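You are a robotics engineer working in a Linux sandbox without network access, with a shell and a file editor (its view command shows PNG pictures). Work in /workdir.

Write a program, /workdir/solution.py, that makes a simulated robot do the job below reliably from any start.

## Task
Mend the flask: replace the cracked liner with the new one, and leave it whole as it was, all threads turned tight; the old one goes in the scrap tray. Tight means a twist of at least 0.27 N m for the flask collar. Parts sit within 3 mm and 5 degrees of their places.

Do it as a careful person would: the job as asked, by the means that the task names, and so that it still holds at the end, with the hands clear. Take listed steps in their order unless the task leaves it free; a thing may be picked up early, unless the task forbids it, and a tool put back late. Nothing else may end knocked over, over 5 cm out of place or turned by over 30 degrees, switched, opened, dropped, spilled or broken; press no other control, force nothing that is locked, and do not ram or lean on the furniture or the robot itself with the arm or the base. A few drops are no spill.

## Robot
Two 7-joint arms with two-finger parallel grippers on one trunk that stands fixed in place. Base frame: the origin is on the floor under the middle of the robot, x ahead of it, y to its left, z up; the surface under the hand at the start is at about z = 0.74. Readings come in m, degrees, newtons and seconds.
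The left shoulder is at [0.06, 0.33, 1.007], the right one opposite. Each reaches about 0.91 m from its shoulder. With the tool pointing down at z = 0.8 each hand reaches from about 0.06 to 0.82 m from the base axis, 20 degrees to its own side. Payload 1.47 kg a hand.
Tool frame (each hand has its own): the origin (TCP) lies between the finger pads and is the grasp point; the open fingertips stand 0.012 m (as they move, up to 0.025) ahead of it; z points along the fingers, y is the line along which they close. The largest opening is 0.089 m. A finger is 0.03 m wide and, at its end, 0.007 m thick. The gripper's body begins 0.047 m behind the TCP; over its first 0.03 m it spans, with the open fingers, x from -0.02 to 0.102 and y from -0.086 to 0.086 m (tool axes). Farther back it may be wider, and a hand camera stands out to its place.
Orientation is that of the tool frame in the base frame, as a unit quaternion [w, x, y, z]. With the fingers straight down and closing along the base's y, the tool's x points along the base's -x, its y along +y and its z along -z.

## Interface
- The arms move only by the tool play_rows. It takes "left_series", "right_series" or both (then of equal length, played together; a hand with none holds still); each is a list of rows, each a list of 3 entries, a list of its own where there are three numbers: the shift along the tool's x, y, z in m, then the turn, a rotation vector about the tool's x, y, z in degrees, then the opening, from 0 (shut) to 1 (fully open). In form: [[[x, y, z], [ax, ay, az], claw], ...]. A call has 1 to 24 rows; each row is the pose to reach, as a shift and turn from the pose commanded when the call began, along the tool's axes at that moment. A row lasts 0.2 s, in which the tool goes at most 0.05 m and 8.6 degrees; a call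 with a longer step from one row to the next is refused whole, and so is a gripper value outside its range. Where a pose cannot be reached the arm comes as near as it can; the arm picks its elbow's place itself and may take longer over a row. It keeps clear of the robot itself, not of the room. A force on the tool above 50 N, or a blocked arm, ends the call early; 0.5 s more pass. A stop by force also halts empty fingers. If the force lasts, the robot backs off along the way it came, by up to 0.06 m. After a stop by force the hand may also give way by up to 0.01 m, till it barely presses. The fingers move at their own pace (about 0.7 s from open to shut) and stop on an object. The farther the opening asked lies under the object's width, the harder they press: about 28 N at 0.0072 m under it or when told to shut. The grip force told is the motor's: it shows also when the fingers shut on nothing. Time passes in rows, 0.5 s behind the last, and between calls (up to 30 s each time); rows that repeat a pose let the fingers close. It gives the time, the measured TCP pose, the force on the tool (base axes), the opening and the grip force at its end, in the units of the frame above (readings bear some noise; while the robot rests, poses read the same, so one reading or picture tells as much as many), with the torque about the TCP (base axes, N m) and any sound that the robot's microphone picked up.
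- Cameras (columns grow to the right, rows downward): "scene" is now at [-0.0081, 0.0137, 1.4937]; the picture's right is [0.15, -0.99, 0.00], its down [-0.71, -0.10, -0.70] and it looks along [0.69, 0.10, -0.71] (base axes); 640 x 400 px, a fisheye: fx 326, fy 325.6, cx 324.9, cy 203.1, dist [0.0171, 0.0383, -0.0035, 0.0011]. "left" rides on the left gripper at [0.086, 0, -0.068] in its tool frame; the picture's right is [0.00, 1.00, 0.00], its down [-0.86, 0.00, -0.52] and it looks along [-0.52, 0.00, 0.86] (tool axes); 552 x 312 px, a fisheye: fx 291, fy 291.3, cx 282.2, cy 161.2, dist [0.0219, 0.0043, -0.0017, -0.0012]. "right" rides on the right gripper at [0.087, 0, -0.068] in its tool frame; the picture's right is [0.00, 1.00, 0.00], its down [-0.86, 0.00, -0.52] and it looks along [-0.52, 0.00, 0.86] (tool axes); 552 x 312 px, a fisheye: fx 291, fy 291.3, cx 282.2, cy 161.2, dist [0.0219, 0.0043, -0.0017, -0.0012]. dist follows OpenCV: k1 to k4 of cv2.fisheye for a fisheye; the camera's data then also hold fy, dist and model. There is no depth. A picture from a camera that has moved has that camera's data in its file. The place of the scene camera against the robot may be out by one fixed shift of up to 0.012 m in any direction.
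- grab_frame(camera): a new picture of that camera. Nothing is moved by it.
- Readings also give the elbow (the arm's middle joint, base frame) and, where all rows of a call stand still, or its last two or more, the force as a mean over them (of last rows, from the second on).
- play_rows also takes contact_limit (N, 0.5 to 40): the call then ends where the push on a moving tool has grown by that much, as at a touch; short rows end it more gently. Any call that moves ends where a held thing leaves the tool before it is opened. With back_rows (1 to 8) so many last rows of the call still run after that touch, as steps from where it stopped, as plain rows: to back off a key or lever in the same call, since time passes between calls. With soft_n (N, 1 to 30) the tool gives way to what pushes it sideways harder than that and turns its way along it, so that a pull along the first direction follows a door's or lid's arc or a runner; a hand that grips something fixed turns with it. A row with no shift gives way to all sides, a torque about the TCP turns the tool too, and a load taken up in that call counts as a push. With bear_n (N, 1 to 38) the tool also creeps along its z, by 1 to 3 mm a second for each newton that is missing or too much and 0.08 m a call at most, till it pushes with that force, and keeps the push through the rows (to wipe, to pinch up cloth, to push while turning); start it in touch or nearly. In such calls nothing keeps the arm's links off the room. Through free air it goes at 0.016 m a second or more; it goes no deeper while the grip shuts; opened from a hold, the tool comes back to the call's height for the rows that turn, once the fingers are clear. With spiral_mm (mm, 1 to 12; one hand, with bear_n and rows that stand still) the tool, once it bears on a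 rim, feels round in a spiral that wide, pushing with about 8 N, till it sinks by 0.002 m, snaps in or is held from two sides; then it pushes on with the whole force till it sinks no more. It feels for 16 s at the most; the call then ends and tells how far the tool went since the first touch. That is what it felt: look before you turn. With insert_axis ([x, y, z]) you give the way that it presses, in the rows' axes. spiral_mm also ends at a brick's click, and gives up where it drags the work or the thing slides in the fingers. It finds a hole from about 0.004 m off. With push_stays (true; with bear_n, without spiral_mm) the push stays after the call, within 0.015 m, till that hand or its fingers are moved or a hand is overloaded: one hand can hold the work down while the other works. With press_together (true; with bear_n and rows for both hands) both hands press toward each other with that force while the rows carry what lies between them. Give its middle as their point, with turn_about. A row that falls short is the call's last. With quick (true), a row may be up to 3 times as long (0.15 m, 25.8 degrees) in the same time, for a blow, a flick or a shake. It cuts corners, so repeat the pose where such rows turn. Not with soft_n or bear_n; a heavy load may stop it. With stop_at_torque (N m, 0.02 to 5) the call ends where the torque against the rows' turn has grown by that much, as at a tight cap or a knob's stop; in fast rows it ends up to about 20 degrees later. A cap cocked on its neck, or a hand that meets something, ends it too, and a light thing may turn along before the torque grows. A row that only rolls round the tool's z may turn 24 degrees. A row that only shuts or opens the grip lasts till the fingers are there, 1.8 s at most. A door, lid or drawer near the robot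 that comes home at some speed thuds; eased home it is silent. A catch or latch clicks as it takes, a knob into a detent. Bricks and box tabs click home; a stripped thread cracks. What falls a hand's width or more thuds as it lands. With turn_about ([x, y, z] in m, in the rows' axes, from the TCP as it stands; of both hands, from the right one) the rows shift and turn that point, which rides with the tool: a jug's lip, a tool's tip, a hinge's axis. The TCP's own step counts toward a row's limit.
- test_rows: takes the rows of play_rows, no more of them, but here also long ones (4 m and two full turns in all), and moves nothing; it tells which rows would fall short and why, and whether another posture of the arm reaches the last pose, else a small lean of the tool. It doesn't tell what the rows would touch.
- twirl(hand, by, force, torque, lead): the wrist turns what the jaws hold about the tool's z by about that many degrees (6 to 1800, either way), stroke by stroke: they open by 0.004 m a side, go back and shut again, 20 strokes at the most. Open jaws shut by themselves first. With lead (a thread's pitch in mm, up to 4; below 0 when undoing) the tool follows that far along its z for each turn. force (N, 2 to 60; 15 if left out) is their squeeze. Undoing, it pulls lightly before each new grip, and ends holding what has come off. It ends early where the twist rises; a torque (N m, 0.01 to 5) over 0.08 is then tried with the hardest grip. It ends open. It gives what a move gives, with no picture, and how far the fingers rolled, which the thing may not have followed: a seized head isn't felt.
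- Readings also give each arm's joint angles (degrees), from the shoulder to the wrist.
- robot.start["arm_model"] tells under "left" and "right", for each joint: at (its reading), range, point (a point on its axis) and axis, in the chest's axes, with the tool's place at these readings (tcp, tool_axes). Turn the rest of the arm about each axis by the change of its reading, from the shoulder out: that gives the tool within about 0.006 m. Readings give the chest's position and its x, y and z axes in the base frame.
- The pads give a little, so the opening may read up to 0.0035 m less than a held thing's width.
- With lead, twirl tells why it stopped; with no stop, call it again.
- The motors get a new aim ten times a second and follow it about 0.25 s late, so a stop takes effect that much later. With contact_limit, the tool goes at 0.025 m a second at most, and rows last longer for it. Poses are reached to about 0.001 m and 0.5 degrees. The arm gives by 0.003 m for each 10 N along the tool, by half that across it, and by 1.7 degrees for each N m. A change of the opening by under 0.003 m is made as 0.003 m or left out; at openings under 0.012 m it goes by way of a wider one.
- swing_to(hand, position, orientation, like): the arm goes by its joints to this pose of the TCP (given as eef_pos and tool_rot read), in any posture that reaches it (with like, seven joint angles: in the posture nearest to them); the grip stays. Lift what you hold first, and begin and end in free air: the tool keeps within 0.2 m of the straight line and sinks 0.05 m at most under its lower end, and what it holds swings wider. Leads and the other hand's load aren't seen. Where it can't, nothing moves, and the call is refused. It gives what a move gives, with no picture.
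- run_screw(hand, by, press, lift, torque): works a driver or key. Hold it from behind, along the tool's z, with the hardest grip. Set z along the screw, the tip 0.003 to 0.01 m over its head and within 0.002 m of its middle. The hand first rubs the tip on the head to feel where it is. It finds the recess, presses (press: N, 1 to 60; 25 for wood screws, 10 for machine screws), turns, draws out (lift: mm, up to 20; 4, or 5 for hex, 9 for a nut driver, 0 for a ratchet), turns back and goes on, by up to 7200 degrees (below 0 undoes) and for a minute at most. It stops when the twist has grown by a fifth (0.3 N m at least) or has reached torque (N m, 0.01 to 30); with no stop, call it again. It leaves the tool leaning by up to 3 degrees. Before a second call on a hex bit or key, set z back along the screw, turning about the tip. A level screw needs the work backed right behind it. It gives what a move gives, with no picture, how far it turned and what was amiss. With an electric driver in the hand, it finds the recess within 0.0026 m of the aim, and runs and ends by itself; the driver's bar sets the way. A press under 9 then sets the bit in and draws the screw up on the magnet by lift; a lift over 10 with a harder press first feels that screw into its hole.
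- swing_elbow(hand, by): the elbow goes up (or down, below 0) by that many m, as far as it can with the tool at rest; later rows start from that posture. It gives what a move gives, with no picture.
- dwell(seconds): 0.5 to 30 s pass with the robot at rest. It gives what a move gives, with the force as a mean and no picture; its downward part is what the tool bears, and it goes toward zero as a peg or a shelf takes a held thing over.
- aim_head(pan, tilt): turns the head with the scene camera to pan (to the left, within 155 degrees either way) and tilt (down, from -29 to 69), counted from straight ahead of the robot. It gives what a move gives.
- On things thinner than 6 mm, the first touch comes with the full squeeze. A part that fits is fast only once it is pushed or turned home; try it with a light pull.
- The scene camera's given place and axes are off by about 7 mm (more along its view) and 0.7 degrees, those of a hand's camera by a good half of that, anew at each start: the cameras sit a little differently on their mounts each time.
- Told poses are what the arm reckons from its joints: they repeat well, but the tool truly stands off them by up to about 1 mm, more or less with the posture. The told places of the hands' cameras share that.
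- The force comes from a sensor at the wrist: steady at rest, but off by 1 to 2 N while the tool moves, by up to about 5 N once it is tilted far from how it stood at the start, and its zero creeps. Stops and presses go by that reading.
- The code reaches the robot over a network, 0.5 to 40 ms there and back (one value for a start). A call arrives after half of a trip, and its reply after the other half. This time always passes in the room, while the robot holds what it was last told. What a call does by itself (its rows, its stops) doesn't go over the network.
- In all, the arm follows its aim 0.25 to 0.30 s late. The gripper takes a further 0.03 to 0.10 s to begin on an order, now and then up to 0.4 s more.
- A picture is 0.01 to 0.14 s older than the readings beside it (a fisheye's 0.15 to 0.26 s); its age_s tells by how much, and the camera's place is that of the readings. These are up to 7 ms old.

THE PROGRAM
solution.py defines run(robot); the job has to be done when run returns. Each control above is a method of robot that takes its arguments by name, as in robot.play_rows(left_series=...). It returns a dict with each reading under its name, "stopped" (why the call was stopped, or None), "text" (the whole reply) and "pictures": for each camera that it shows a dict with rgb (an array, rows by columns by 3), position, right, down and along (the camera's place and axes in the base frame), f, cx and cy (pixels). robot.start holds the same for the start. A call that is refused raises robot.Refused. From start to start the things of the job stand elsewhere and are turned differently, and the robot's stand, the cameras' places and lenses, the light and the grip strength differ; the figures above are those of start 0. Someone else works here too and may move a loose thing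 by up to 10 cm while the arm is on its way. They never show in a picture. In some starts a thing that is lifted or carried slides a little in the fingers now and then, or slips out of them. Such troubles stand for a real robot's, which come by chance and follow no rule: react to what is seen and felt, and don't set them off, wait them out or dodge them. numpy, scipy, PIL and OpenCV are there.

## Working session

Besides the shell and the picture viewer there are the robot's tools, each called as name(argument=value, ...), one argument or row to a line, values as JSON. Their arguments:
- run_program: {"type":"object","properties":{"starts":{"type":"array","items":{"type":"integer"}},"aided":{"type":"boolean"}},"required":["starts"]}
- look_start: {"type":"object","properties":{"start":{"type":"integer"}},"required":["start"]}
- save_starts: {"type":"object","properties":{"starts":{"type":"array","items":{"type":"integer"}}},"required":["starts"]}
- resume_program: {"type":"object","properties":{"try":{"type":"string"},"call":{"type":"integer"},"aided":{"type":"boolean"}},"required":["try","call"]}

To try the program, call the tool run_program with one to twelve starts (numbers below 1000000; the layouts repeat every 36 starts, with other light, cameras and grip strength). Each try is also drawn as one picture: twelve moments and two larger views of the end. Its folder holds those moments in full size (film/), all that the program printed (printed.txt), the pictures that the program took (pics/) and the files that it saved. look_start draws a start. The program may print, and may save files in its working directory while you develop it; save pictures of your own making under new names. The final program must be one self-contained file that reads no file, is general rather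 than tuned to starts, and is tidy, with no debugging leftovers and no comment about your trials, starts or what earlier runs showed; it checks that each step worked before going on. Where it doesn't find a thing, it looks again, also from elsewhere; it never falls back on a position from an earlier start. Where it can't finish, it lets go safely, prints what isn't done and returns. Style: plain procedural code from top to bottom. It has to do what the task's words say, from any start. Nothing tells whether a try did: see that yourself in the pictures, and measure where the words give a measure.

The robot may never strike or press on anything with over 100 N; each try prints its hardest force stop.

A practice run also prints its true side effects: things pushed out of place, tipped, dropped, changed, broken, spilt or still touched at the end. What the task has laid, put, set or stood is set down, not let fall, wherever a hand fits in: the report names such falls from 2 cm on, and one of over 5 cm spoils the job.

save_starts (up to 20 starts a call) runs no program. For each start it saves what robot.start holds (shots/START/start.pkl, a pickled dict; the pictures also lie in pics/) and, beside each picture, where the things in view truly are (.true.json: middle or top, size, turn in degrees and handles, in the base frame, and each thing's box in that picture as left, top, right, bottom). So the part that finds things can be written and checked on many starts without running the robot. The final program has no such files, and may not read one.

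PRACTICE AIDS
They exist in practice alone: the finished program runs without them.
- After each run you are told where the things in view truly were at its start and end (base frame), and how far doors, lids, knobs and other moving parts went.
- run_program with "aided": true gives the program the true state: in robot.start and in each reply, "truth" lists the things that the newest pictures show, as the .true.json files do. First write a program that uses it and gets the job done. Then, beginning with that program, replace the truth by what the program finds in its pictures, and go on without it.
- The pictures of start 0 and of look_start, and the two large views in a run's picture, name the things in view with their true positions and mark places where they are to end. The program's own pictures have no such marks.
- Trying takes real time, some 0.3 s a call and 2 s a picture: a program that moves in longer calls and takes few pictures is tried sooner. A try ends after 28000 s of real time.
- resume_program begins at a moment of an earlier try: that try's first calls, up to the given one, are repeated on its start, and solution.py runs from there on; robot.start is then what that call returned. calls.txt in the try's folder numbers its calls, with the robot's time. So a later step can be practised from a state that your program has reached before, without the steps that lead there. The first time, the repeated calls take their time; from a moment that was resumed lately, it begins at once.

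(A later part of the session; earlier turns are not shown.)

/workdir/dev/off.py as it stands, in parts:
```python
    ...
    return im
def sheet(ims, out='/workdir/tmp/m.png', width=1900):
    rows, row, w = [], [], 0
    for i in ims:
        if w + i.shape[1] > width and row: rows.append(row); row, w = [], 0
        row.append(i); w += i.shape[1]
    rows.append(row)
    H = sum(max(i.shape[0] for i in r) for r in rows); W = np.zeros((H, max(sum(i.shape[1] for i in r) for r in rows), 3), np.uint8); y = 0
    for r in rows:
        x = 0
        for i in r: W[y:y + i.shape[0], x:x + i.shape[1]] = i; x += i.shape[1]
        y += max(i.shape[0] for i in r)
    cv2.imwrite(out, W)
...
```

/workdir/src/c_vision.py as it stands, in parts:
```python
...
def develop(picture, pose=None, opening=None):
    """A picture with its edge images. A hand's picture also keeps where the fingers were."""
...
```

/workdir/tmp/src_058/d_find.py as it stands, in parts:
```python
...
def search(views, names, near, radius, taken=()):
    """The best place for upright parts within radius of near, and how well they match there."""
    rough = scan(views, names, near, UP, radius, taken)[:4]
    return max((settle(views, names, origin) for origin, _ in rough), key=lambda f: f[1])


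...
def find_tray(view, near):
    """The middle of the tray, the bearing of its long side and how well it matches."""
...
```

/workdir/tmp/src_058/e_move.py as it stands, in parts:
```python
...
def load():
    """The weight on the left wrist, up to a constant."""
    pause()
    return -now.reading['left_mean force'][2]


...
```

run_program(
  starts=[112,113,114,115,116,117,118,119,120,121,122,123],
)

```text
start 112: the program ran to its end; ended at 898 s after 490 calls; force stops 0; side effects: none; picture: runs/059_start112/film.png
truly, at the start (base frame, m): flask shell middle [0.629, 0.249, 0.808], turned -126.0 degrees; new liner middle [0.816, 0.527, 0.838], turned -114.0 degrees; flask cup middle [0.617, 0.231, 0.939], turned -126.0 degrees; flask collar middle [0.617, 0.231, 0.898], turned -126.0 degrees; scrap tray top [0.587, 0.035, 0.744], turned -75.0 degrees; soap bar middle [0.49, -0.16, 0.751], turned -97.0 degrees; scrap tray middle [0.587, 0.035, 0.755], turned -75.0 degrees; brass frog middle [0.63, -0.28, 0.776], turned -93.0 degrees
truly, at the end (base frame, m): flask shell middle [0.626, 0.242, 0.808], turned -118.0 degrees; flask cup middle [0.616, 0.223, 0.939], turned -116.0 degrees; flask collar middle [0.616, 0.223, 0.898], turned -64.0 degrees; cracked liner middle [0.604, 0.028, 0.833], turned -116.0 degrees; scrap tray top [0.587, 0.035, 0.744], turned -75.0 degrees; brass frog middle [0.63, -0.28, 0.776], turned -93.0 degrees
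The flask is mended and the old liner is in the scrap tray.

start 113: the program ran to its end; ended at 891 s after 488 calls; force stops 0; side effects: none; picture: runs/059_start113/film.png
truly, at the start (base frame, m): flask shell middle [0.649, 0.17, 0.808], turned -70.0 degrees; new liner middle [0.757, 0.448, 0.838], turned -160.0 degrees; flask cup middle [0.656, 0.149, 0.939], turned -70.0 degrees; flask collar middle [0.656, 0.149, 0.898], turned -70.0 degrees; scrap tray top [0.698, -0.091, 0.744], turned -73.0 degrees
truly, at the end (base frame, m): flask shell middle [0.649, 0.164, 0.808], turned -66.0 degrees; flask cup middle [0.658, 0.144, 0.939], turned -79.0 degrees; flask collar middle [0.658, 0.144, 0.898], turned -17.0 degrees; cracked liner middle [0.663, -0.114, 0.833], turned -60.0 degrees; scrap tray top [0.698, -0.091, 0.744], turned -73.0 degrees; brass frog middle [0.63, -0.33, 0.776], turned -93.0 degrees; soap bar middle [0.49, -0.21, 0.751], turned -97.0 degrees
The flask is mended and the old liner is in the scrap tray.

start 114: the program ran to its end; ended at 950 s after 543 calls; force stops 0; side effects: none; picture: runs/059_start114/film.png
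truly, at the start (base frame, m): flask shell middle [0.534, 0.023, 0.808], turned -32.0 degrees; new liner middle [0.669, 0.311, 0.838], turned -155.0 degrees; flask cup middle [0.553, 0.011, 0.939], turned -32.0 degrees; flask collar middle [0.553, 0.011, 0.898], turned -32.0 degrees; scrap tray top [0.568, -0.153, 0.744], turned -77.0 degrees; soap bar middle [0.39, -0.36, 0.751], turned -97.0 degrees
truly, at the end (base frame, m): flask shell middle [0.534, 0.02, 0.808], turned -31.0 degrees; flask cup middle [0.553, 0.009, 0.939], turned -31.0 degrees; flask collar middle [0.553, 0.009, 0.898], turned 18.0 degrees; cracked liner middle [0.565, -0.152, 0.833], turned -53.0 degrees; brass frog middle [0.53, -0.48, 0.776], turned -93.0 degrees; soap bar middle [0.39, -0.36, 0.751], turned -97.0 degrees
The flask is mended and the old liner is in the scrap tray.

start 115: the program ran to its end; ended at 1099 s after 532 calls; force stops 0; side effects: none; picture: runs/059_start115/film.png
truly, at the start (base frame, m): flask shell middle [0.519, 0.125, 0.808], turned -128.0 degrees; new liner middle [0.658, 0.298, 0.838], turned -89.0 degrees; flask cup middle [0.506, 0.108, 0.939], turned -128.0 degrees; flask collar middle [0.506, 0.108, 0.898], turned -128.0 degrees; scrap tray top [0.534, -0.109, 0.744], turned -66.0 degrees
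truly, at the end (base frame, m): flask shell middle [0.522, 0.127, 0.808], turned -132.0 degrees; flask cup middle [0.507, 0.11, 0.939], turned -130.0 degrees; flask collar middle [0.507, 0.111, 0.898], turned -8.0 degrees; cracked liner middle [0.527, -0.088, 0.833], turned -124.0 degrees; brass frog middle [0.53, -0.43, 0.776], turned -93.0 degrees
The flask is mended and the old liner is in the scrap tray.

start 116: the program ran to its end; ended at 1044 s after 591 calls; force stops 0; side effects: none; picture: runs/059_start116/film.png
truly, at the start (base frame, m): flask shell middle [0.638, 0.159, 0.808], turned -120.0 degrees; new liner middle [0.558, 0.418, 0.838], turned -58.0 degrees; flask cup middle [0.627, 0.14, 0.939], turned -120.0 degrees; flask collar middle [0.627, 0.14, 0.898], turned -120.0 degrees; scrap tray top [0.568, -0.064, 0.744], turned -117.0 degrees
truly, at the end (base frame, m): flask shell middle [0.639, 0.157, 0.808], turned -115.0 degrees; flask cup middle [0.63, 0.137, 0.939], turned -117.0 degrees; flask collar middle [0.63, 0.137, 0.898], turned -75.0 degrees; cracked liner middle [0.569, -0.064, 0.833], turned -27.0 degrees; brass frog middle [0.58, -0.38, 0.776], turned -93.0 degrees; soap bar middle [0.44, -0.26, 0.751], turned -97.0 degrees
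The flask is mended and the old liner is in the scrap tray.

start 117: the program ran to its end; ended at 1009 s after 550 calls; force stops 0; side effects: none; picture: runs/059_start117/film.png
truly, at the start (base frame, m): flask shell middle [0.539, 0.069, 0.808], turned -93.0 degrees; new liner middle [0.5, 0.298, 0.838], turned 6.0 degrees; flask cup middle [0.538, 0.047, 0.939], turned -93.0 degrees; flask collar middle [0.538, 0.047, 0.898], turned -93.0 degrees; scrap tray top [0.501, -0.096, 0.744], turned -82.0 degrees; scrap tray middle [0.501, -0.096, 0.755], turned -82.0 degrees; soap bar middle [0.39, -0.31, 0.751], turned -97.0 degrees
truly, at the end (base frame, m): flask shell middle [0.539, 0.067, 0.808], turned -91.0 degrees; flask cup middle [0.538, 0.045, 0.939], turned -90.0 degrees; flask collar middle [0.538, 0.045, 0.898], turned -62.0 degrees; cracked liner middle [0.491, -0.108, 0.833], turned -88.0 degrees; brass frog middle [0.53, -0.43, 0.776], turned -93.0 degrees
The flask is mended and the old liner is in the scrap tray.

start 118: the program ran to its end; ended at 899 s after 499 calls; force stops 0; side effects: none; picture: runs/059_start118/film.png
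truly, at the start (base frame, m): flask shell middle [0.627, 0.155, 0.808], turned -126.0 degrees; new liner middle [0.499, 0.483, 0.838], turned 28.0 degrees; flask cup middle [0.614, 0.137, 0.939], turned -126.0 degrees; flask collar middle [0.614, 0.137, 0.898], turned -126.0 degrees; scrap tray top [0.535, -0.019, 0.744], turned -99.0 degrees
truly, at the end (base frame, m): flask shell middle [0.626, 0.153, 0.808], turned -126.0 degrees; flask cup middle [0.613, 0.135, 0.939], turned -126.0 degrees; flask collar middle [0.614, 0.135, 0.898], turned -66.0 degrees; cracked liner middle [0.532, -0.028, 0.833], turned -121.0 degrees; brass frog middle [0.53, -0.28, 0.776], turned -93.0 degrees; ironing board middle [0.801, -0.7, 0.439], turned -180.0 degrees
The flask is mended and the old liner is in the scrap tray.

start 119: the program ran to its end; ended at 1324 s after 807 calls; force stops 0; side effects: none; picture: runs/059_start119/film.png
truly, at the start (base frame, m): flask shell middle [0.617, 0.12, 0.808], turned -77.0 degrees; new liner middle [0.497, 0.365, 0.838], turned -14.0 degrees; flask cup middle [0.622, 0.098, 0.939], turned -77.0 degrees; flask collar middle [0.622, 0.098, 0.898], turned -77.0 degrees; scrap tray top [0.55, -0.109, 0.744], turned -106.0 degrees
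truly, at the end (base frame, m): flask shell middle [0.615, 0.117, 0.808], turned -78.0 degrees; flask cup middle [0.62, 0.095, 0.939], turned -70.0 degrees; flask collar middle [0.62, 0.096, 0.898], turned -36.0 degrees; cracked liner middle [0.535, -0.122, 0.833], turned -79.0 degrees; brass frog middle [0.53, -0.38, 0.776], turned -93.0 degrees
Stopped: the old liner did not stay in the tray. Not done: scrap the old liner.

start 120: the program ran to its end; ended at 1215 s after 540 calls; force stops 0; side effects: wj stopper on the floor; picture: runs/059_start120/film.png
truly, at the start (base frame, m): flask shell middle [0.692, 0.185, 0.808], turned -94.0 degrees; new liner middle [0.597, 0.414, 0.838], turned -137.0 degrees; flask cup middle [0.691, 0.163, 0.939], turned -94.0 degrees; flask collar middle [0.691, 0.163, 0.898], turned -94.0 degrees; scrap tray top [0.656, -0.063, 0.744], turned -117.0 degrees
truly, at the end (base frame, m): flask shell middle [0.433, 0.1, 0.808], turned -82.0 degrees; new liner middle [0.437, 0.079, 0.837], turned -178.0 degrees; flask cup middle [0.507, 0.257, 0.763], turned -32.0 degrees; flask collar middle [0.437, 0.078, 0.898], turned -152.0 degrees; cracked liner middle [0.428, 0.502, 0.829], turned -19.0 degrees; scrap tray top [0.656, -0.063, 0.744], turned -117.0 degrees; brass frog middle [0.58, -0.33, 0.776], turned -93.0 degrees
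Stopped: the stopper was not found. Not done: fit the stopper, fit the cup, put the flask back, scrap the old liner.

start 121: the program ran to its end; ended at 878 s after 484 calls; force stops 0; side effects: none; picture: runs/059_start121/film.png
truly, at the start (base frame, m): flask shell middle [0.728, 0.244, 0.808], turned -93.0 degrees; new liner middle [0.65, 0.457, 0.838], turned -121.0 degrees; flask cup middle [0.727, 0.222, 0.939], turned -93.0 degrees; flask collar middle [0.727, 0.222, 0.898], turned -93.0 degrees; scrap tray top [0.572, -0.009, 0.744], turned -58.0 degrees
truly, at the end (base frame, m): flask shell middle [0.721, 0.232, 0.808], turned -82.0 degrees; flask cup middle [0.723, 0.211, 0.939], turned -94.0 degrees; flask collar middle [0.724, 0.211, 0.898], turned -37.0 degrees; cracked liner middle [0.58, -0.02, 0.833], turned -82.0 degrees; scrap tray top [0.572, -0.009, 0.744], turned -58.0 degrees; brass frog middle [0.63, -0.33, 0.776], turned -93.0 degrees; soap bar middle [0.49, -0.21, 0.751], turned -97.0 degrees
The flask is mended and the old liner is in the scrap tray.

start 122: the program ran to its end; ended at 895 s after 510 calls; force stops 0; side effects: none; picture: runs/059_start122/film.png
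truly, at the start (base frame, m): flask shell middle [0.63, 0.018, 0.808], turned -130.0 degrees; new liner middle [0.518, 0.328, 0.838], turned -19.0 degrees; flask cup middle [0.615, 0.001, 0.939], turned -130.0 degrees; flask collar middle [0.615, 0.001, 0.898], turned -130.0 degrees; scrap tray top [0.588, -0.165, 0.744], turned -97.0 degrees
truly, at the end (base frame, m): flask shell middle [0.63, 0.016, 0.808], turned -130.0 degrees; flask cup middle [0.615, 0.0, 0.939], turned -124.0 degrees; flask collar middle [0.616, 0.0, 0.898], turned -80.0 degrees; cracked liner middle [0.586, -0.158, 0.833], turned -121.0 degrees; brass frog middle [0.53, -0.43, 0.776], turned -93.0 degrees
The flask is mended and the old liner is in the scrap tray.

start 123: the program ran to its end; ended at 1380 s after 808 calls; force stops 0; side effects: none; picture: runs/059_start123/film.png
truly, at the start (base frame, m): flask shell middle [0.5, 0.05, 0.808], turned -123.0 degrees; new liner middle [0.887, 0.343, 0.772], turned 97.0 degrees; flask cup middle [0.488, 0.032, 0.939], turned -123.0 degrees; flask collar middle [0.488, 0.032, 0.898], turned -123.0 degrees; scrap tray top [0.573, -0.223, 0.744], turned -64.0 degrees; soap bar middle [0.39, -0.36, 0.751], turned -97.0 degrees; scrap tray middle [0.573, -0.223, 0.755], turned -64.0 degrees
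truly, at the end (base frame, m): flask shell middle [0.5, 0.047, 0.808], turned -122.0 degrees; flask cup middle [0.488, 0.028, 0.939], turned -101.0 degrees; flask collar middle [0.488, 0.028, 0.898], turned -75.0 degrees; cracked liner middle [0.51, -0.252, 0.833], turned -128.0 degrees; scrap tray top [0.573, -0.223, 0.744], turned -64.0 degrees; brass frog middle [0.53, -0.48, 0.776], turned -93.0 degrees; scrap tray middle [0.573, -0.223, 0.755], turned -64.0 degrees; soap bar middle [0.39, -0.36, 0.751], turned -97.0 degrees
The flask is mended and the old liner is in the scrap tray.
```

```bash
cd /workdir; md5sum solution.py; ls runs/059_start119 runs/059_start119/pics | head -20; ls runs/059_start119/pics | wc -l; ls runs/059_start120/pics | wc -l; ls runs/059_start120/pics | grep png | tr '\n' ' '; tail -5 runs/059_start119/calls.txt
```

```text
298e78dbf31d16727be6449eda5ad1e0  solution.py
runs/059_start119:
calls.txt
film
film.png
pics
printed.txt
solution.py

runs/059_start119/pics:
000_left.json
000_left.png
000_right.json
000_right.png
000_scene.json
000_scene.png
008_scene.json
008_scene.png
011_left.json
011_left.png
015_left.json
180
156
000_left.png 000_right.png 000_scene.png 008_scene.png 011_left.png 015_left.png 018_left.png 022_left.png 030_right.png 034_right.png 038_right.png 043_right.png 069_left.png 074_left.png 079_left.png 083_left.png 087_left.png 093_left.png 099_left.png 103_left.png 110_left.png 129_left.png 135_left.png 155_left.png 161_left.png 182_left.png 187_left.png 192_left.png 213_left.png 228_left.png 257_left.png 263_left.png 285_left.png 292_left.png 298_left.png 302_left.png 317_left.png 322_left.png 328_left.png 333_left.png 339_left.png 345_left.png 350_left.png 366_left.png 381_left.png 387_left.png 390_left.png 405_left.png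 418_left.png 424_left.png 428_left.png 442_left.png 447_left.png 481_left.png 487_left.png 490_left.png 505_left.png 510_left.png 515_left.png 520_left.png 524_left.png 528_left.png 531_left.png 534_left.png 537_left.png 541_left.png 544_left.png 553_left.png 556_left.png 560_left.png 563_left.png 566_left.png 569_left.png 572_left.png 577_left.png 582_left.png 587_left.png 591_left.png 803 1318.5 s play_rows
804 1319.5 s dwell
805 1319.5 s grab_frame
806 1321.2 s play_rows
807 1324.5 s swing_to
```

View /workdir/runs/059_start119/film.png

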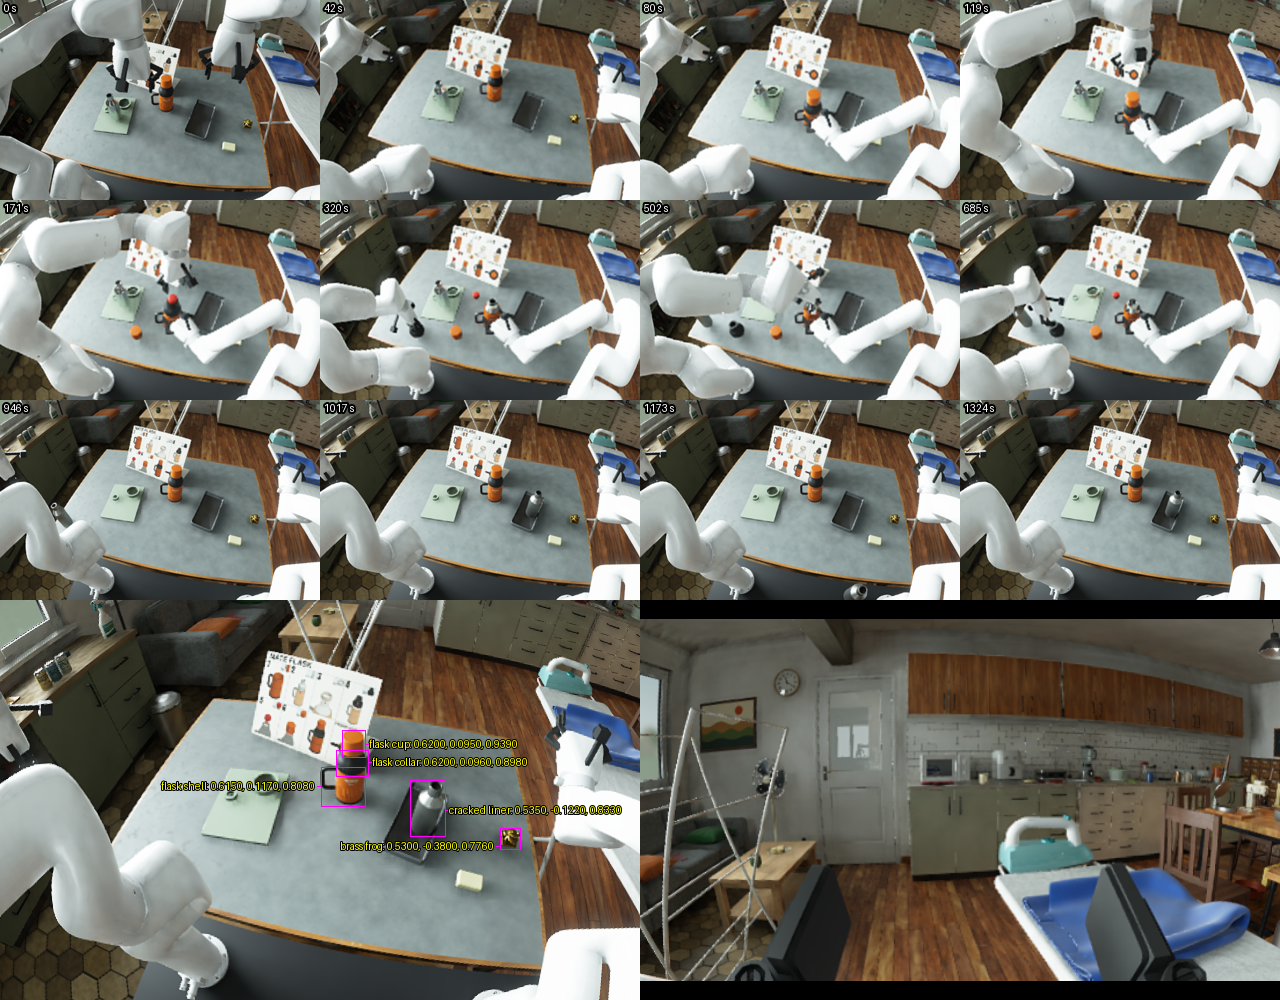

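```bash
cd /workdir && cat > tmp/sp.py <<'E'
# sp.py run from to : sheet of the program's pictures
import sys,glob,cv2,numpy as np,os
run=sys.argv[1]; a,b=int(sys.argv[2]),int(sys.argv[3]); cols=int(sys.argv[4]) if len(sys.argv)>4 else 5
w=1800//cols; h=int(w*312/552)
ims=[]
for f in sorted(glob.glob('/workdir/runs/%s/pics/*.png'%run)):
    n=int(os.path.basename(f).split('_')[0])
    if a<=n<=b:
        im=cv2.resize(cv2.imread(f),(w,h),interpolation=cv2.INTER_AREA); cv2.putText(im,os.path.basename(f)[:-4],(3,14),0,0.5,(0,255,255),1); ims.append(im)
while len(ims)%cols: ims.append(ims[0]*0)
cv2.imwrite('/workdir/tmp/m.png',np.vstack([np.hstack(ims[i:i+cols]) for i in range(0,len(ims),cols)]))
E
ls runs/059_start119/pics | grep png | tail -42 | tr '\n' ' '; python3 tmp/sp.py 059_start119 500 900 6
```

```text
437_left.png 441_left.png 457_left.png 478_left.png 484_left.png 487_left.png 500_left.png 514_left.png 520_left.png 523_left.png 536_left.png 568_scene.png 571_left.png 574_left.png 579_scene.png 584_left.png 588_left.png 615_left.png 622_scene.png 627_left.png 631_left.png 656_left.png 662_scene.png 667_left.png 671_left.png 696_left.png 702_scene.png 707_left.png 711_left.png 735_left.png 741_scene.png 746_left.png 750_left.png 775_left.png 781_scene.png 786_left.png 790_left.png 814_left.png 820_scene.png 825_left.png 829_left.png 853_left.png 
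```

View /workdir/tmp/m.png

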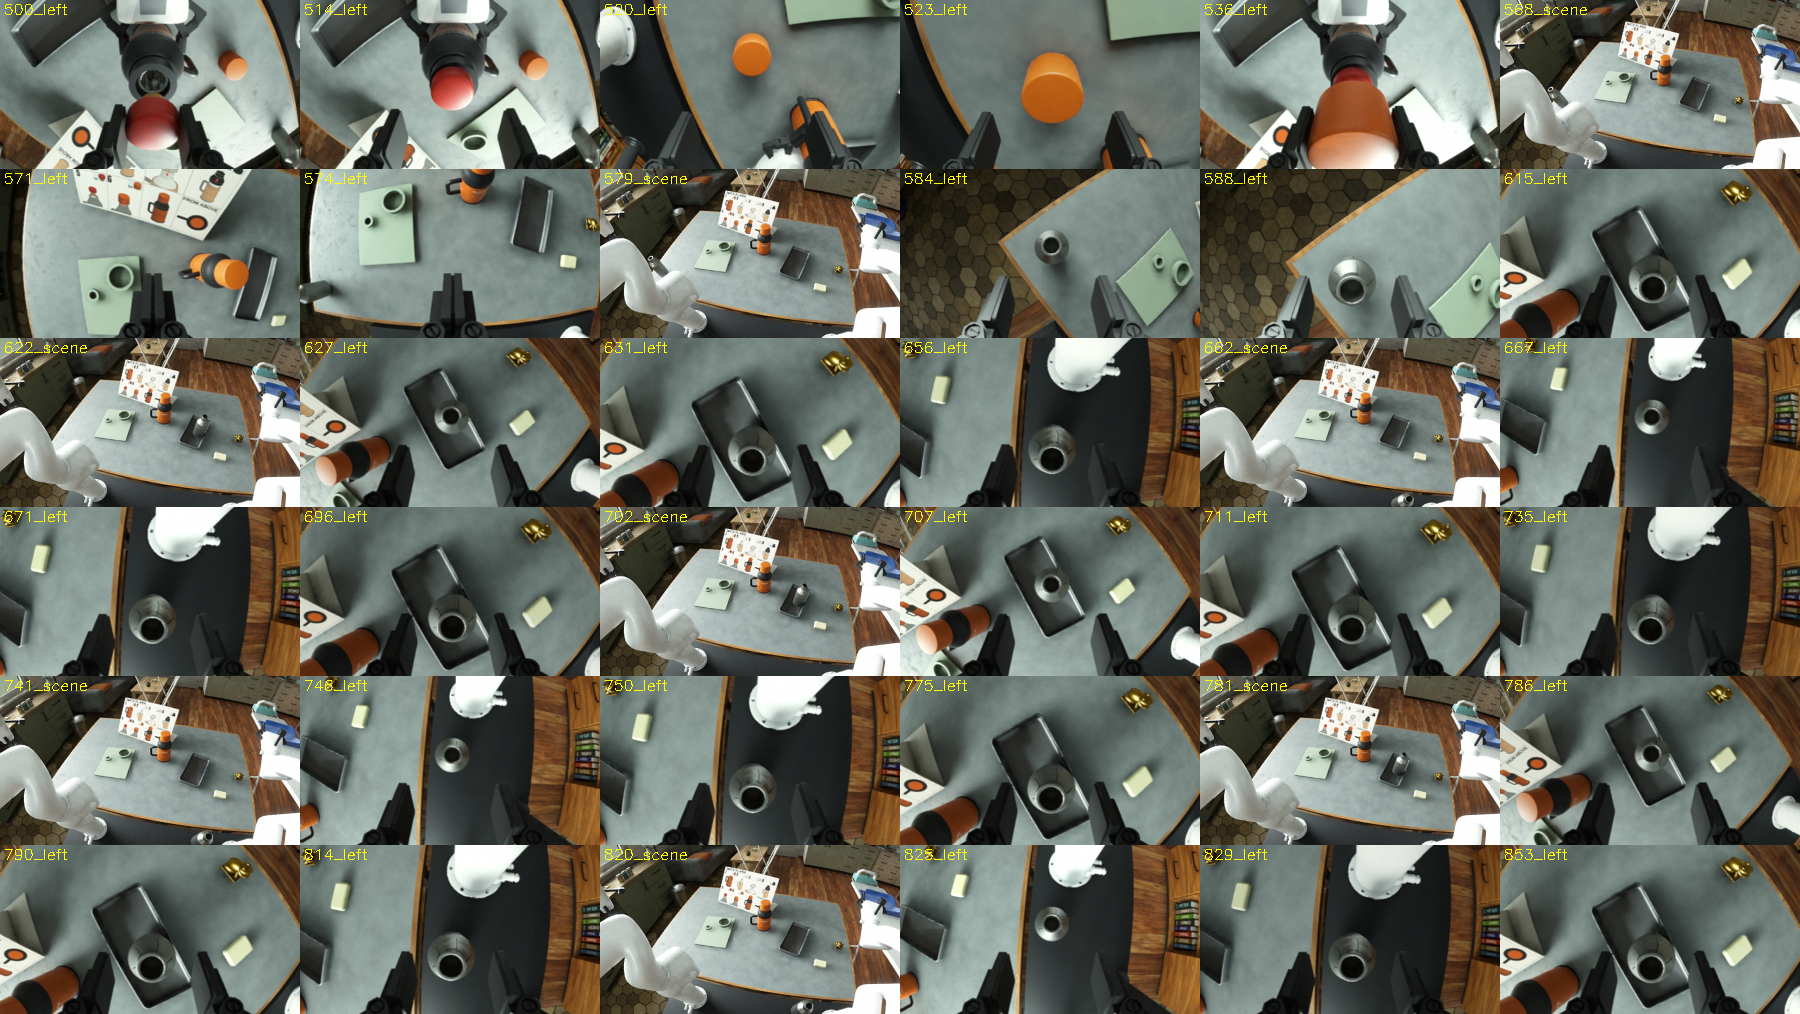

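```bash
cd /workdir && python3 tmp/sp.py 059_start120 440 900 6
```

```text
(no output)
```

View /workdir/tmp/m.png

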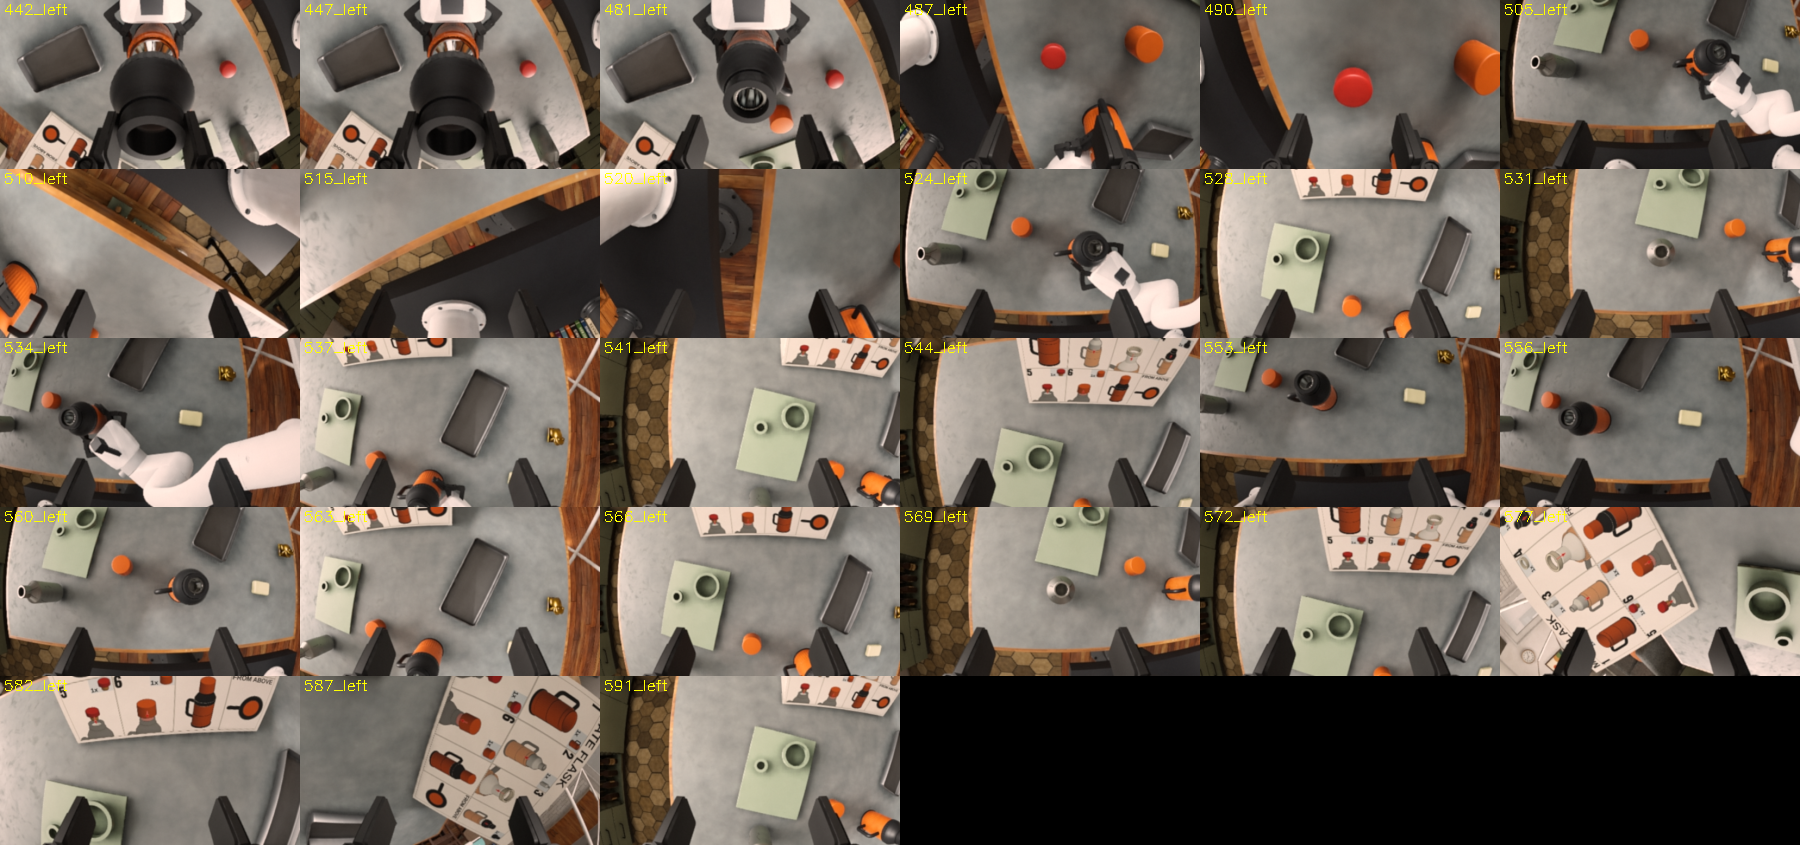

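```bash
cd /workdir && grep -n grab_frame runs/059_start120/calls.txt | sed -n 50,56p; ls runs/059_start120/pics | grep png | sed -n 53,59p | tr '\n' ' '; echo; awk '$1>=436 && $1<=462' runs/059_start120/calls.txt | tr '\n' ';'; echo; cat runs/059_start120/pics/490_left.json | tr -d ' \n' | cut -c1-600; echo; cat runs/059_start120/pics/505_left.json | tr -d ' \n' | cut -c1-300
cat > tmp/t2.py <<'E'
exec(open('/workdir/dev/off.py').read())
import json,os
def loadp(f):
    j=json.load(open(f[:-4]+'.json')); j['rgb']=cv2.imread(f)[:,:,::-1]; j.setdefault('f',j.get('fx')); return develop(j)
if __name__=='__main__':
  for d in sorted(glob.glob('/workdir/runs/059_start*')):
    out=[]
    for f in sorted(glob.glob(d+'/pics/*_scene.png'))[1:][:5]:
        t=find_tray(loadp(f),np.array([0.55,-0.05,0.74])); out.append('%.3f %.3f %d s%.2f'%(*t.middle[:2],t.bearing,t.score))
    print(d[-3:],' | '.join(out))
E
python3 tmp/t2.py
```

```text
403:403 741.3 s grab_frame
434:434 871.1 s grab_frame
440:440 880.1 s grab_frame
443:443 883.2 s grab_frame
458:458 902.6 s grab_frame
462:462 920.4 s grab_frame
467:467 926.5 s grab_frame
447_left.png 481_left.png 487_left.png 490_left.png 505_left.png 510_left.png 515_left.png 
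436 873.1 s play_rows;437 877.7 s swing_to;438 879.1 s play_rows;439 880.1 s dwell;440 880.1 s grab_frame;441 882.2 s play_rows;442 883.2 s dwell;443 883.2 s grab_frame;444 884.1 s play_rows;445 884.8 s play_rows;446 888.0 s play_rows;447 889.1 s play_rows;448 890.9 s play_rows;449 892.0 s play_rows;450 893.6 s play_rows;451 895.2 s play_rows;452 896.6 s play_rows;453 898.1 s play_rows;454 899.3 s play_rows;455 900.0 s play_rows;456 901.6 s swing_to;457 902.6 s dwell;458 902.6 s grab_frame;459 917.4 s swing_to;460 919.4 s play_rows;461 920.4 s dwell;462 920.4 s grab_frame;
{"position":[0.3553,0.3323,0.9153],"right":[0.9947,-0.1029,0.0013],"down":[-0.0889,-0.8534,0.5136],"along":[-0.0517,-0.511,-0.8581],"f":291.0,"cx":282.2,"cy":161.2,"fy":291.3,"dist":[0.0219,0.0043,-0.0017,-0.0012],"model":"fisheye","age_s":0.179}

{"position":[0.3645,0.2124,1.2335],"right":[-0.0002,-1.0,-0.0009],"down":[-1.0,0.0002,0.0047],"along":[-0.0047,0.0009,-1.0],"f":291.0,"cx":282.2,"cy":161.2,"fy":291.3,"dist":[0.0219,0.0043,-0.0017,-0.0012],"model":"fisheye","age_s":0.19}
112 0.604 0.028 15 s0.51 | 0.604 0.028 18 s0.51 | 0.604 0.028 18 s0.51 | 0.576 0.020 15 s0.51
113 0.728 -0.092 18 s0.46 | 0.728 -0.092 18 s0.46 | 0.728 -0.092 18 s0.46 | 0.728 -0.092 18 s0.60
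114 0.564 -0.152 12 s0.64 | 0.564 -0.152 12 s0.64 | 0.564 -0.152 12 s0.64 | 0.564 -0.152 15 s0.60
115 0.528 -0.092 24 s0.71 | 0.528 -0.092 24 s0.70 | 0.528 -0.092 24 s0.70 | 0.528 -0.092 24 s0.49
116 0.568 -0.064 -27 s0.65 | 0.568 -0.064 -27 s0.66 | 0.568 -0.064 -27 s0.66 | 0.568 -0.064 -27 s0.65 | 0.564 -0.072 -30 s0.48
117 0.492 -0.108 9 s0.70 | 0.492 -0.108 9 s0.70 | 0.492 -0.108 9 s0.71 | 0.492 -0.108 9 s0.48
118 0.532 -0.028 -9 s0.76 | 0.532 -0.028 -9 s0.77 | 0.532 -0.028 -9 s0.77 | 0.532 -0.028 -9 s0.67
119 0.536 -0.124 -15 s0.68 | 0.536 -0.124 -15 s0.69 | 0.536 -0.124 -15 s0.69 | 0.104 -0.072 -90 s0.46 | 0.536 -0.124 -15 s0.69
120 0.668 -0.060 -27 s0.59
121 0.580 -0.020 30 s0.73 | 0.580 -0.020 30 s0.75 | 0.580 -0.020 30 s0.75 | 0.580 -0.020 33 s0.53
122 0.596 -0.156 -6 s0.65 | 0.596 -0.160 -6 s0.67 | 0.596 -0.160 -6 s0.67 | 0.596 -0.160 -6 s0.46
123 0.572 -0.220 27 s0.70 | 0.572 -0.220 27 s0.70 | 0.572 -0.220 27 s0.70 | 0.576 -0.220 27 s0.53
```

```bash
cd /workdir && cat > tmp/t3.py <<'E'
import re,glob,numpy as np
nums = lambda s: [float(x) for x in re.findall(r'-?\d+\.?\d*(?:e-?\d+)?', s)]
rows=[]
for d in sorted(glob.glob('/workdir/runs/05[1-8]_start*')):
    try: L=open(d+'/log.txt').read().split('\n')
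    except OSError: continue
    for i,l in enumerate(L):
        m=re.search(r'SLIP (\D+) \[(.*?)\]',l)
        if m:
            p=nums(m[2]); t=None
            for k in L[i+1:]:
                if 'SLIP' in k or 'recovered' in k or ' took ' in k: break
                q=re.search(r'free v.*true \[(.*?)\]',k)
                if q: t=nums(q[1]); break
            rows.append((m[1],d[-12:],p,t))
for r in sorted(rows,key=lambda r:(r[0],r[2][2])):
    if r[2][2]>0.9: print(r[0],r[1],r[2],r[3], '%.2f'%np.hypot(r[2][0]-r[3][0],r[2][1]-r[3][1]) if r[3] else '')
E
python3 tmp/t3.py
```

```text
collar 058_start110 [0.406, 0.282, 0.92] [0.427, 0.486, 0.774] 0.21
collar /055_start99 [0.334, 0.288, 0.973] [0.329, 0.296, 0.784] 0.01
collar 058_start104 [0.434, 0.081, 0.999] [0.435, 0.08, 0.913] 0.00
collar 058_start111 [0.436, 0.082, 1.006] [0.437, 0.082, 0.907] 0.00
collar /055_start93 [0.426, 0.086, 1.014] [0.426, 0.086, 0.907] 0.00
collar /055_start98 [0.412, 0.119, 1.03] [0.402, 0.143, 0.92] 0.03
collar 058_start110 [0.435, 0.08, 1.035] [0.435, 0.079, 0.907] 0.00
cup /055_start89 [0.377, 0.224, 0.97] [0.627, 0.27, 0.763] 0.25
cup /055_start90 [0.409, 0.14, 1.005] [-1.275, 0.368, 0.028] 1.70
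cup /055_start95 [0.453, 0.122, 1.005] [0.46, 0.393, 0.763] 0.27
cup 058_start102 [0.45, 0.094, 1.005] [0.45, 0.095, 0.939] 0.00
cup 058_start106 [0.398, 0.173, 1.005] [0.781, 0.39, 0.078] 0.44
cup 058_start101 [0.407, 0.122, 1.006] [0.129, 0.407, 0.768] 0.40
old liner 058_start107 [0.392, 0.529, 0.973] [0.397, 0.639, 0.773] 0.11
old liner 058_start104 [0.459, 0.137, 0.992] [0.342, 0.121, 0.773] 0.12
old liner 058_start107 [0.438, 0.077, 0.997] None 
old liner 058_start110 [0.435, 0.079, 0.997] [0.435, 0.078, 0.837] 0.00
old liner /055_start88 [0.542, 0.107, 1.036] [0.514, 0.23, 0.773] 0.13
old liner 058_start104 [0.435, 0.083, 1.049] [0.435, 0.08, 0.837] 0.00
old liner 058_start109 [0.457, 0.225, 1.067] [0.456, 0.204, 0.829] 0.02
old liner /055_start96 [0.454, 0.203, 1.078] [0.341, 0.213, 0.772] 0.11
seal 058_start107 [0.439, 0.198, 0.976] None 
seal /055_start89 [0.435, 0.129, 0.979] [0.399, 0.289, 0.761] 0.16
seal /055_start94 [0.435, 0.11, 0.979] None 
seal 058_start102 [0.445, 0.146, 0.979] [0.422, 0.204, 0.746] 0.06
stopper 058_start100 [0.435, 0.079, 1.0] [0.433, 0.08, 0.938] 0.00
```

```bash
cd /workdir && cp solution.py tmp/final_059.py && cat > solution.py <<'E'
def run(robot):
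    print(robot.start['text'][:900])
    for c in ('left', 'scene'):
        r = robot.grab_frame(camera=c)
        print([(t['name'], t.get('centre')) for t in r.get('truth') or [] if 'stopper' in t['name']])
E
echo ok
```

```text
ok
```

resume_program(
  try="059_start120",
  call=452,
  aided=true,
)

```text
start 120: the program ran to its end; ended at 897 s after 2 calls; force stops 0; side effects: wj stopper on the floor; wj shell is still touched; picture: runs/060_start120/film.png
truly, at the start (base frame, m): flask shell middle [0.692, 0.185, 0.808], turned -94.0 degrees; new liner middle [0.597, 0.414, 0.838], turned -137.0 degrees; flask cup middle [0.691, 0.163, 0.939], turned -94.0 degrees; flask collar middle [0.691, 0.163, 0.898], turned -94.0 degrees; scrap tray top [0.656, -0.063, 0.744], turned -117.0 degrees
truly, at the end (base frame, m): flask shell middle [0.434, 0.101, 0.808], turned -82.0 degrees; new liner middle [0.437, 0.079, 0.837], turned -178.0 degrees; flask cup middle [0.507, 0.257, 0.763], turned -32.0 degrees; flask collar middle [0.437, 0.079, 0.898], turned -152.0 degrees; cracked liner middle [0.428, 0.502, 0.829], turned -19.0 degrees; scrap tray top [0.656, -0.063, 0.744], turned -117.0 degrees; scrap tray middle [0.656, -0.063, 0.755], turned -117.0 degrees; flask board middle [0.623, 0.449, 0.754], turned -104.0 degrees; brass frog middle [0.58, -0.33, 0.776], turned -93.0 degrees
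t: 896.6
left_eef_pos: [0.3655, 0.2128, 0.9636]
left_tool_rot: [-0.001, 0.938, 0.346, 0.0]
left_force: [-0.2, -0.4, 0.0]
left_mean force: [-0.15, -0.31, -0.01]
left_wrist_torque: [0.08, -0.02, 0.0]
left_gripper_width: 0.064
left_gripper_force: 0.0
left_joint angles: [27.1, -28.0, -5.3, 143.8, -2.9, 64.2, 64.1]
left_elbow: [-0.019, 0.3761, 1.29]
right_eef_pos: [0.4343, 0.0759, 0.821]
right_tool_rot: [-0.282, 0.648, 0.282, 0.648]
right_force: [0.8, -1.2, 0.6]
right_mean force: [0.34, -1.93, 0.93]
right_wrist_torque: [-0.04, -0.01, 0.21]
right_gripper_width: 0.078
right_gripper_force: 27.4
right_joint angles: [-21.5, 61.1, 54.4, 141.2, 155.4, 73.2, 136.6]
right_elbow: [0.3279, -0.39, 1.122]
left joints allow a turn about the tool's z of: [300.0, -180.0]
chest position: [0.0001, -0.0001, 1.007]
chest axes: [[1.0, 0.0, 0.0], [0.0, 1.0, 0.0], [0.0, 0.0, 1.0]]
head pan, tilt: [12.0, 52.0]
heard
[]
[]
```

```bash
cd /workdir && cp solution.py tmp/probe.py && cp tmp/final_059.py solution.py && md5sum solution.py && cat runs/060_start120/printed.txt | tail -4; ls runs/060_start120/pics runs/060_start120/film; sed -n 1,400p src/f_plan.py | grep -n "def parking_spot"
```

```text
298e78dbf31d16727be6449eda5ad1e0  solution.py
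head pan, tilt: [12.0, 52.0]
heard
[]
[]
runs/060_start120/film:
00_0s.png
01_24s.png
02_70s.png
03_93s.png
04_116s.png
05_149s.png
06_210s.png
07_372s.png
08_466s.png
09_577s.png
10_827s.png
11_897s.png

runs/060_start120/pics:
501_left.json
501_left.png
502_scene.json
502_scene.png
143:def parking_spot(thing, lean=None):
```

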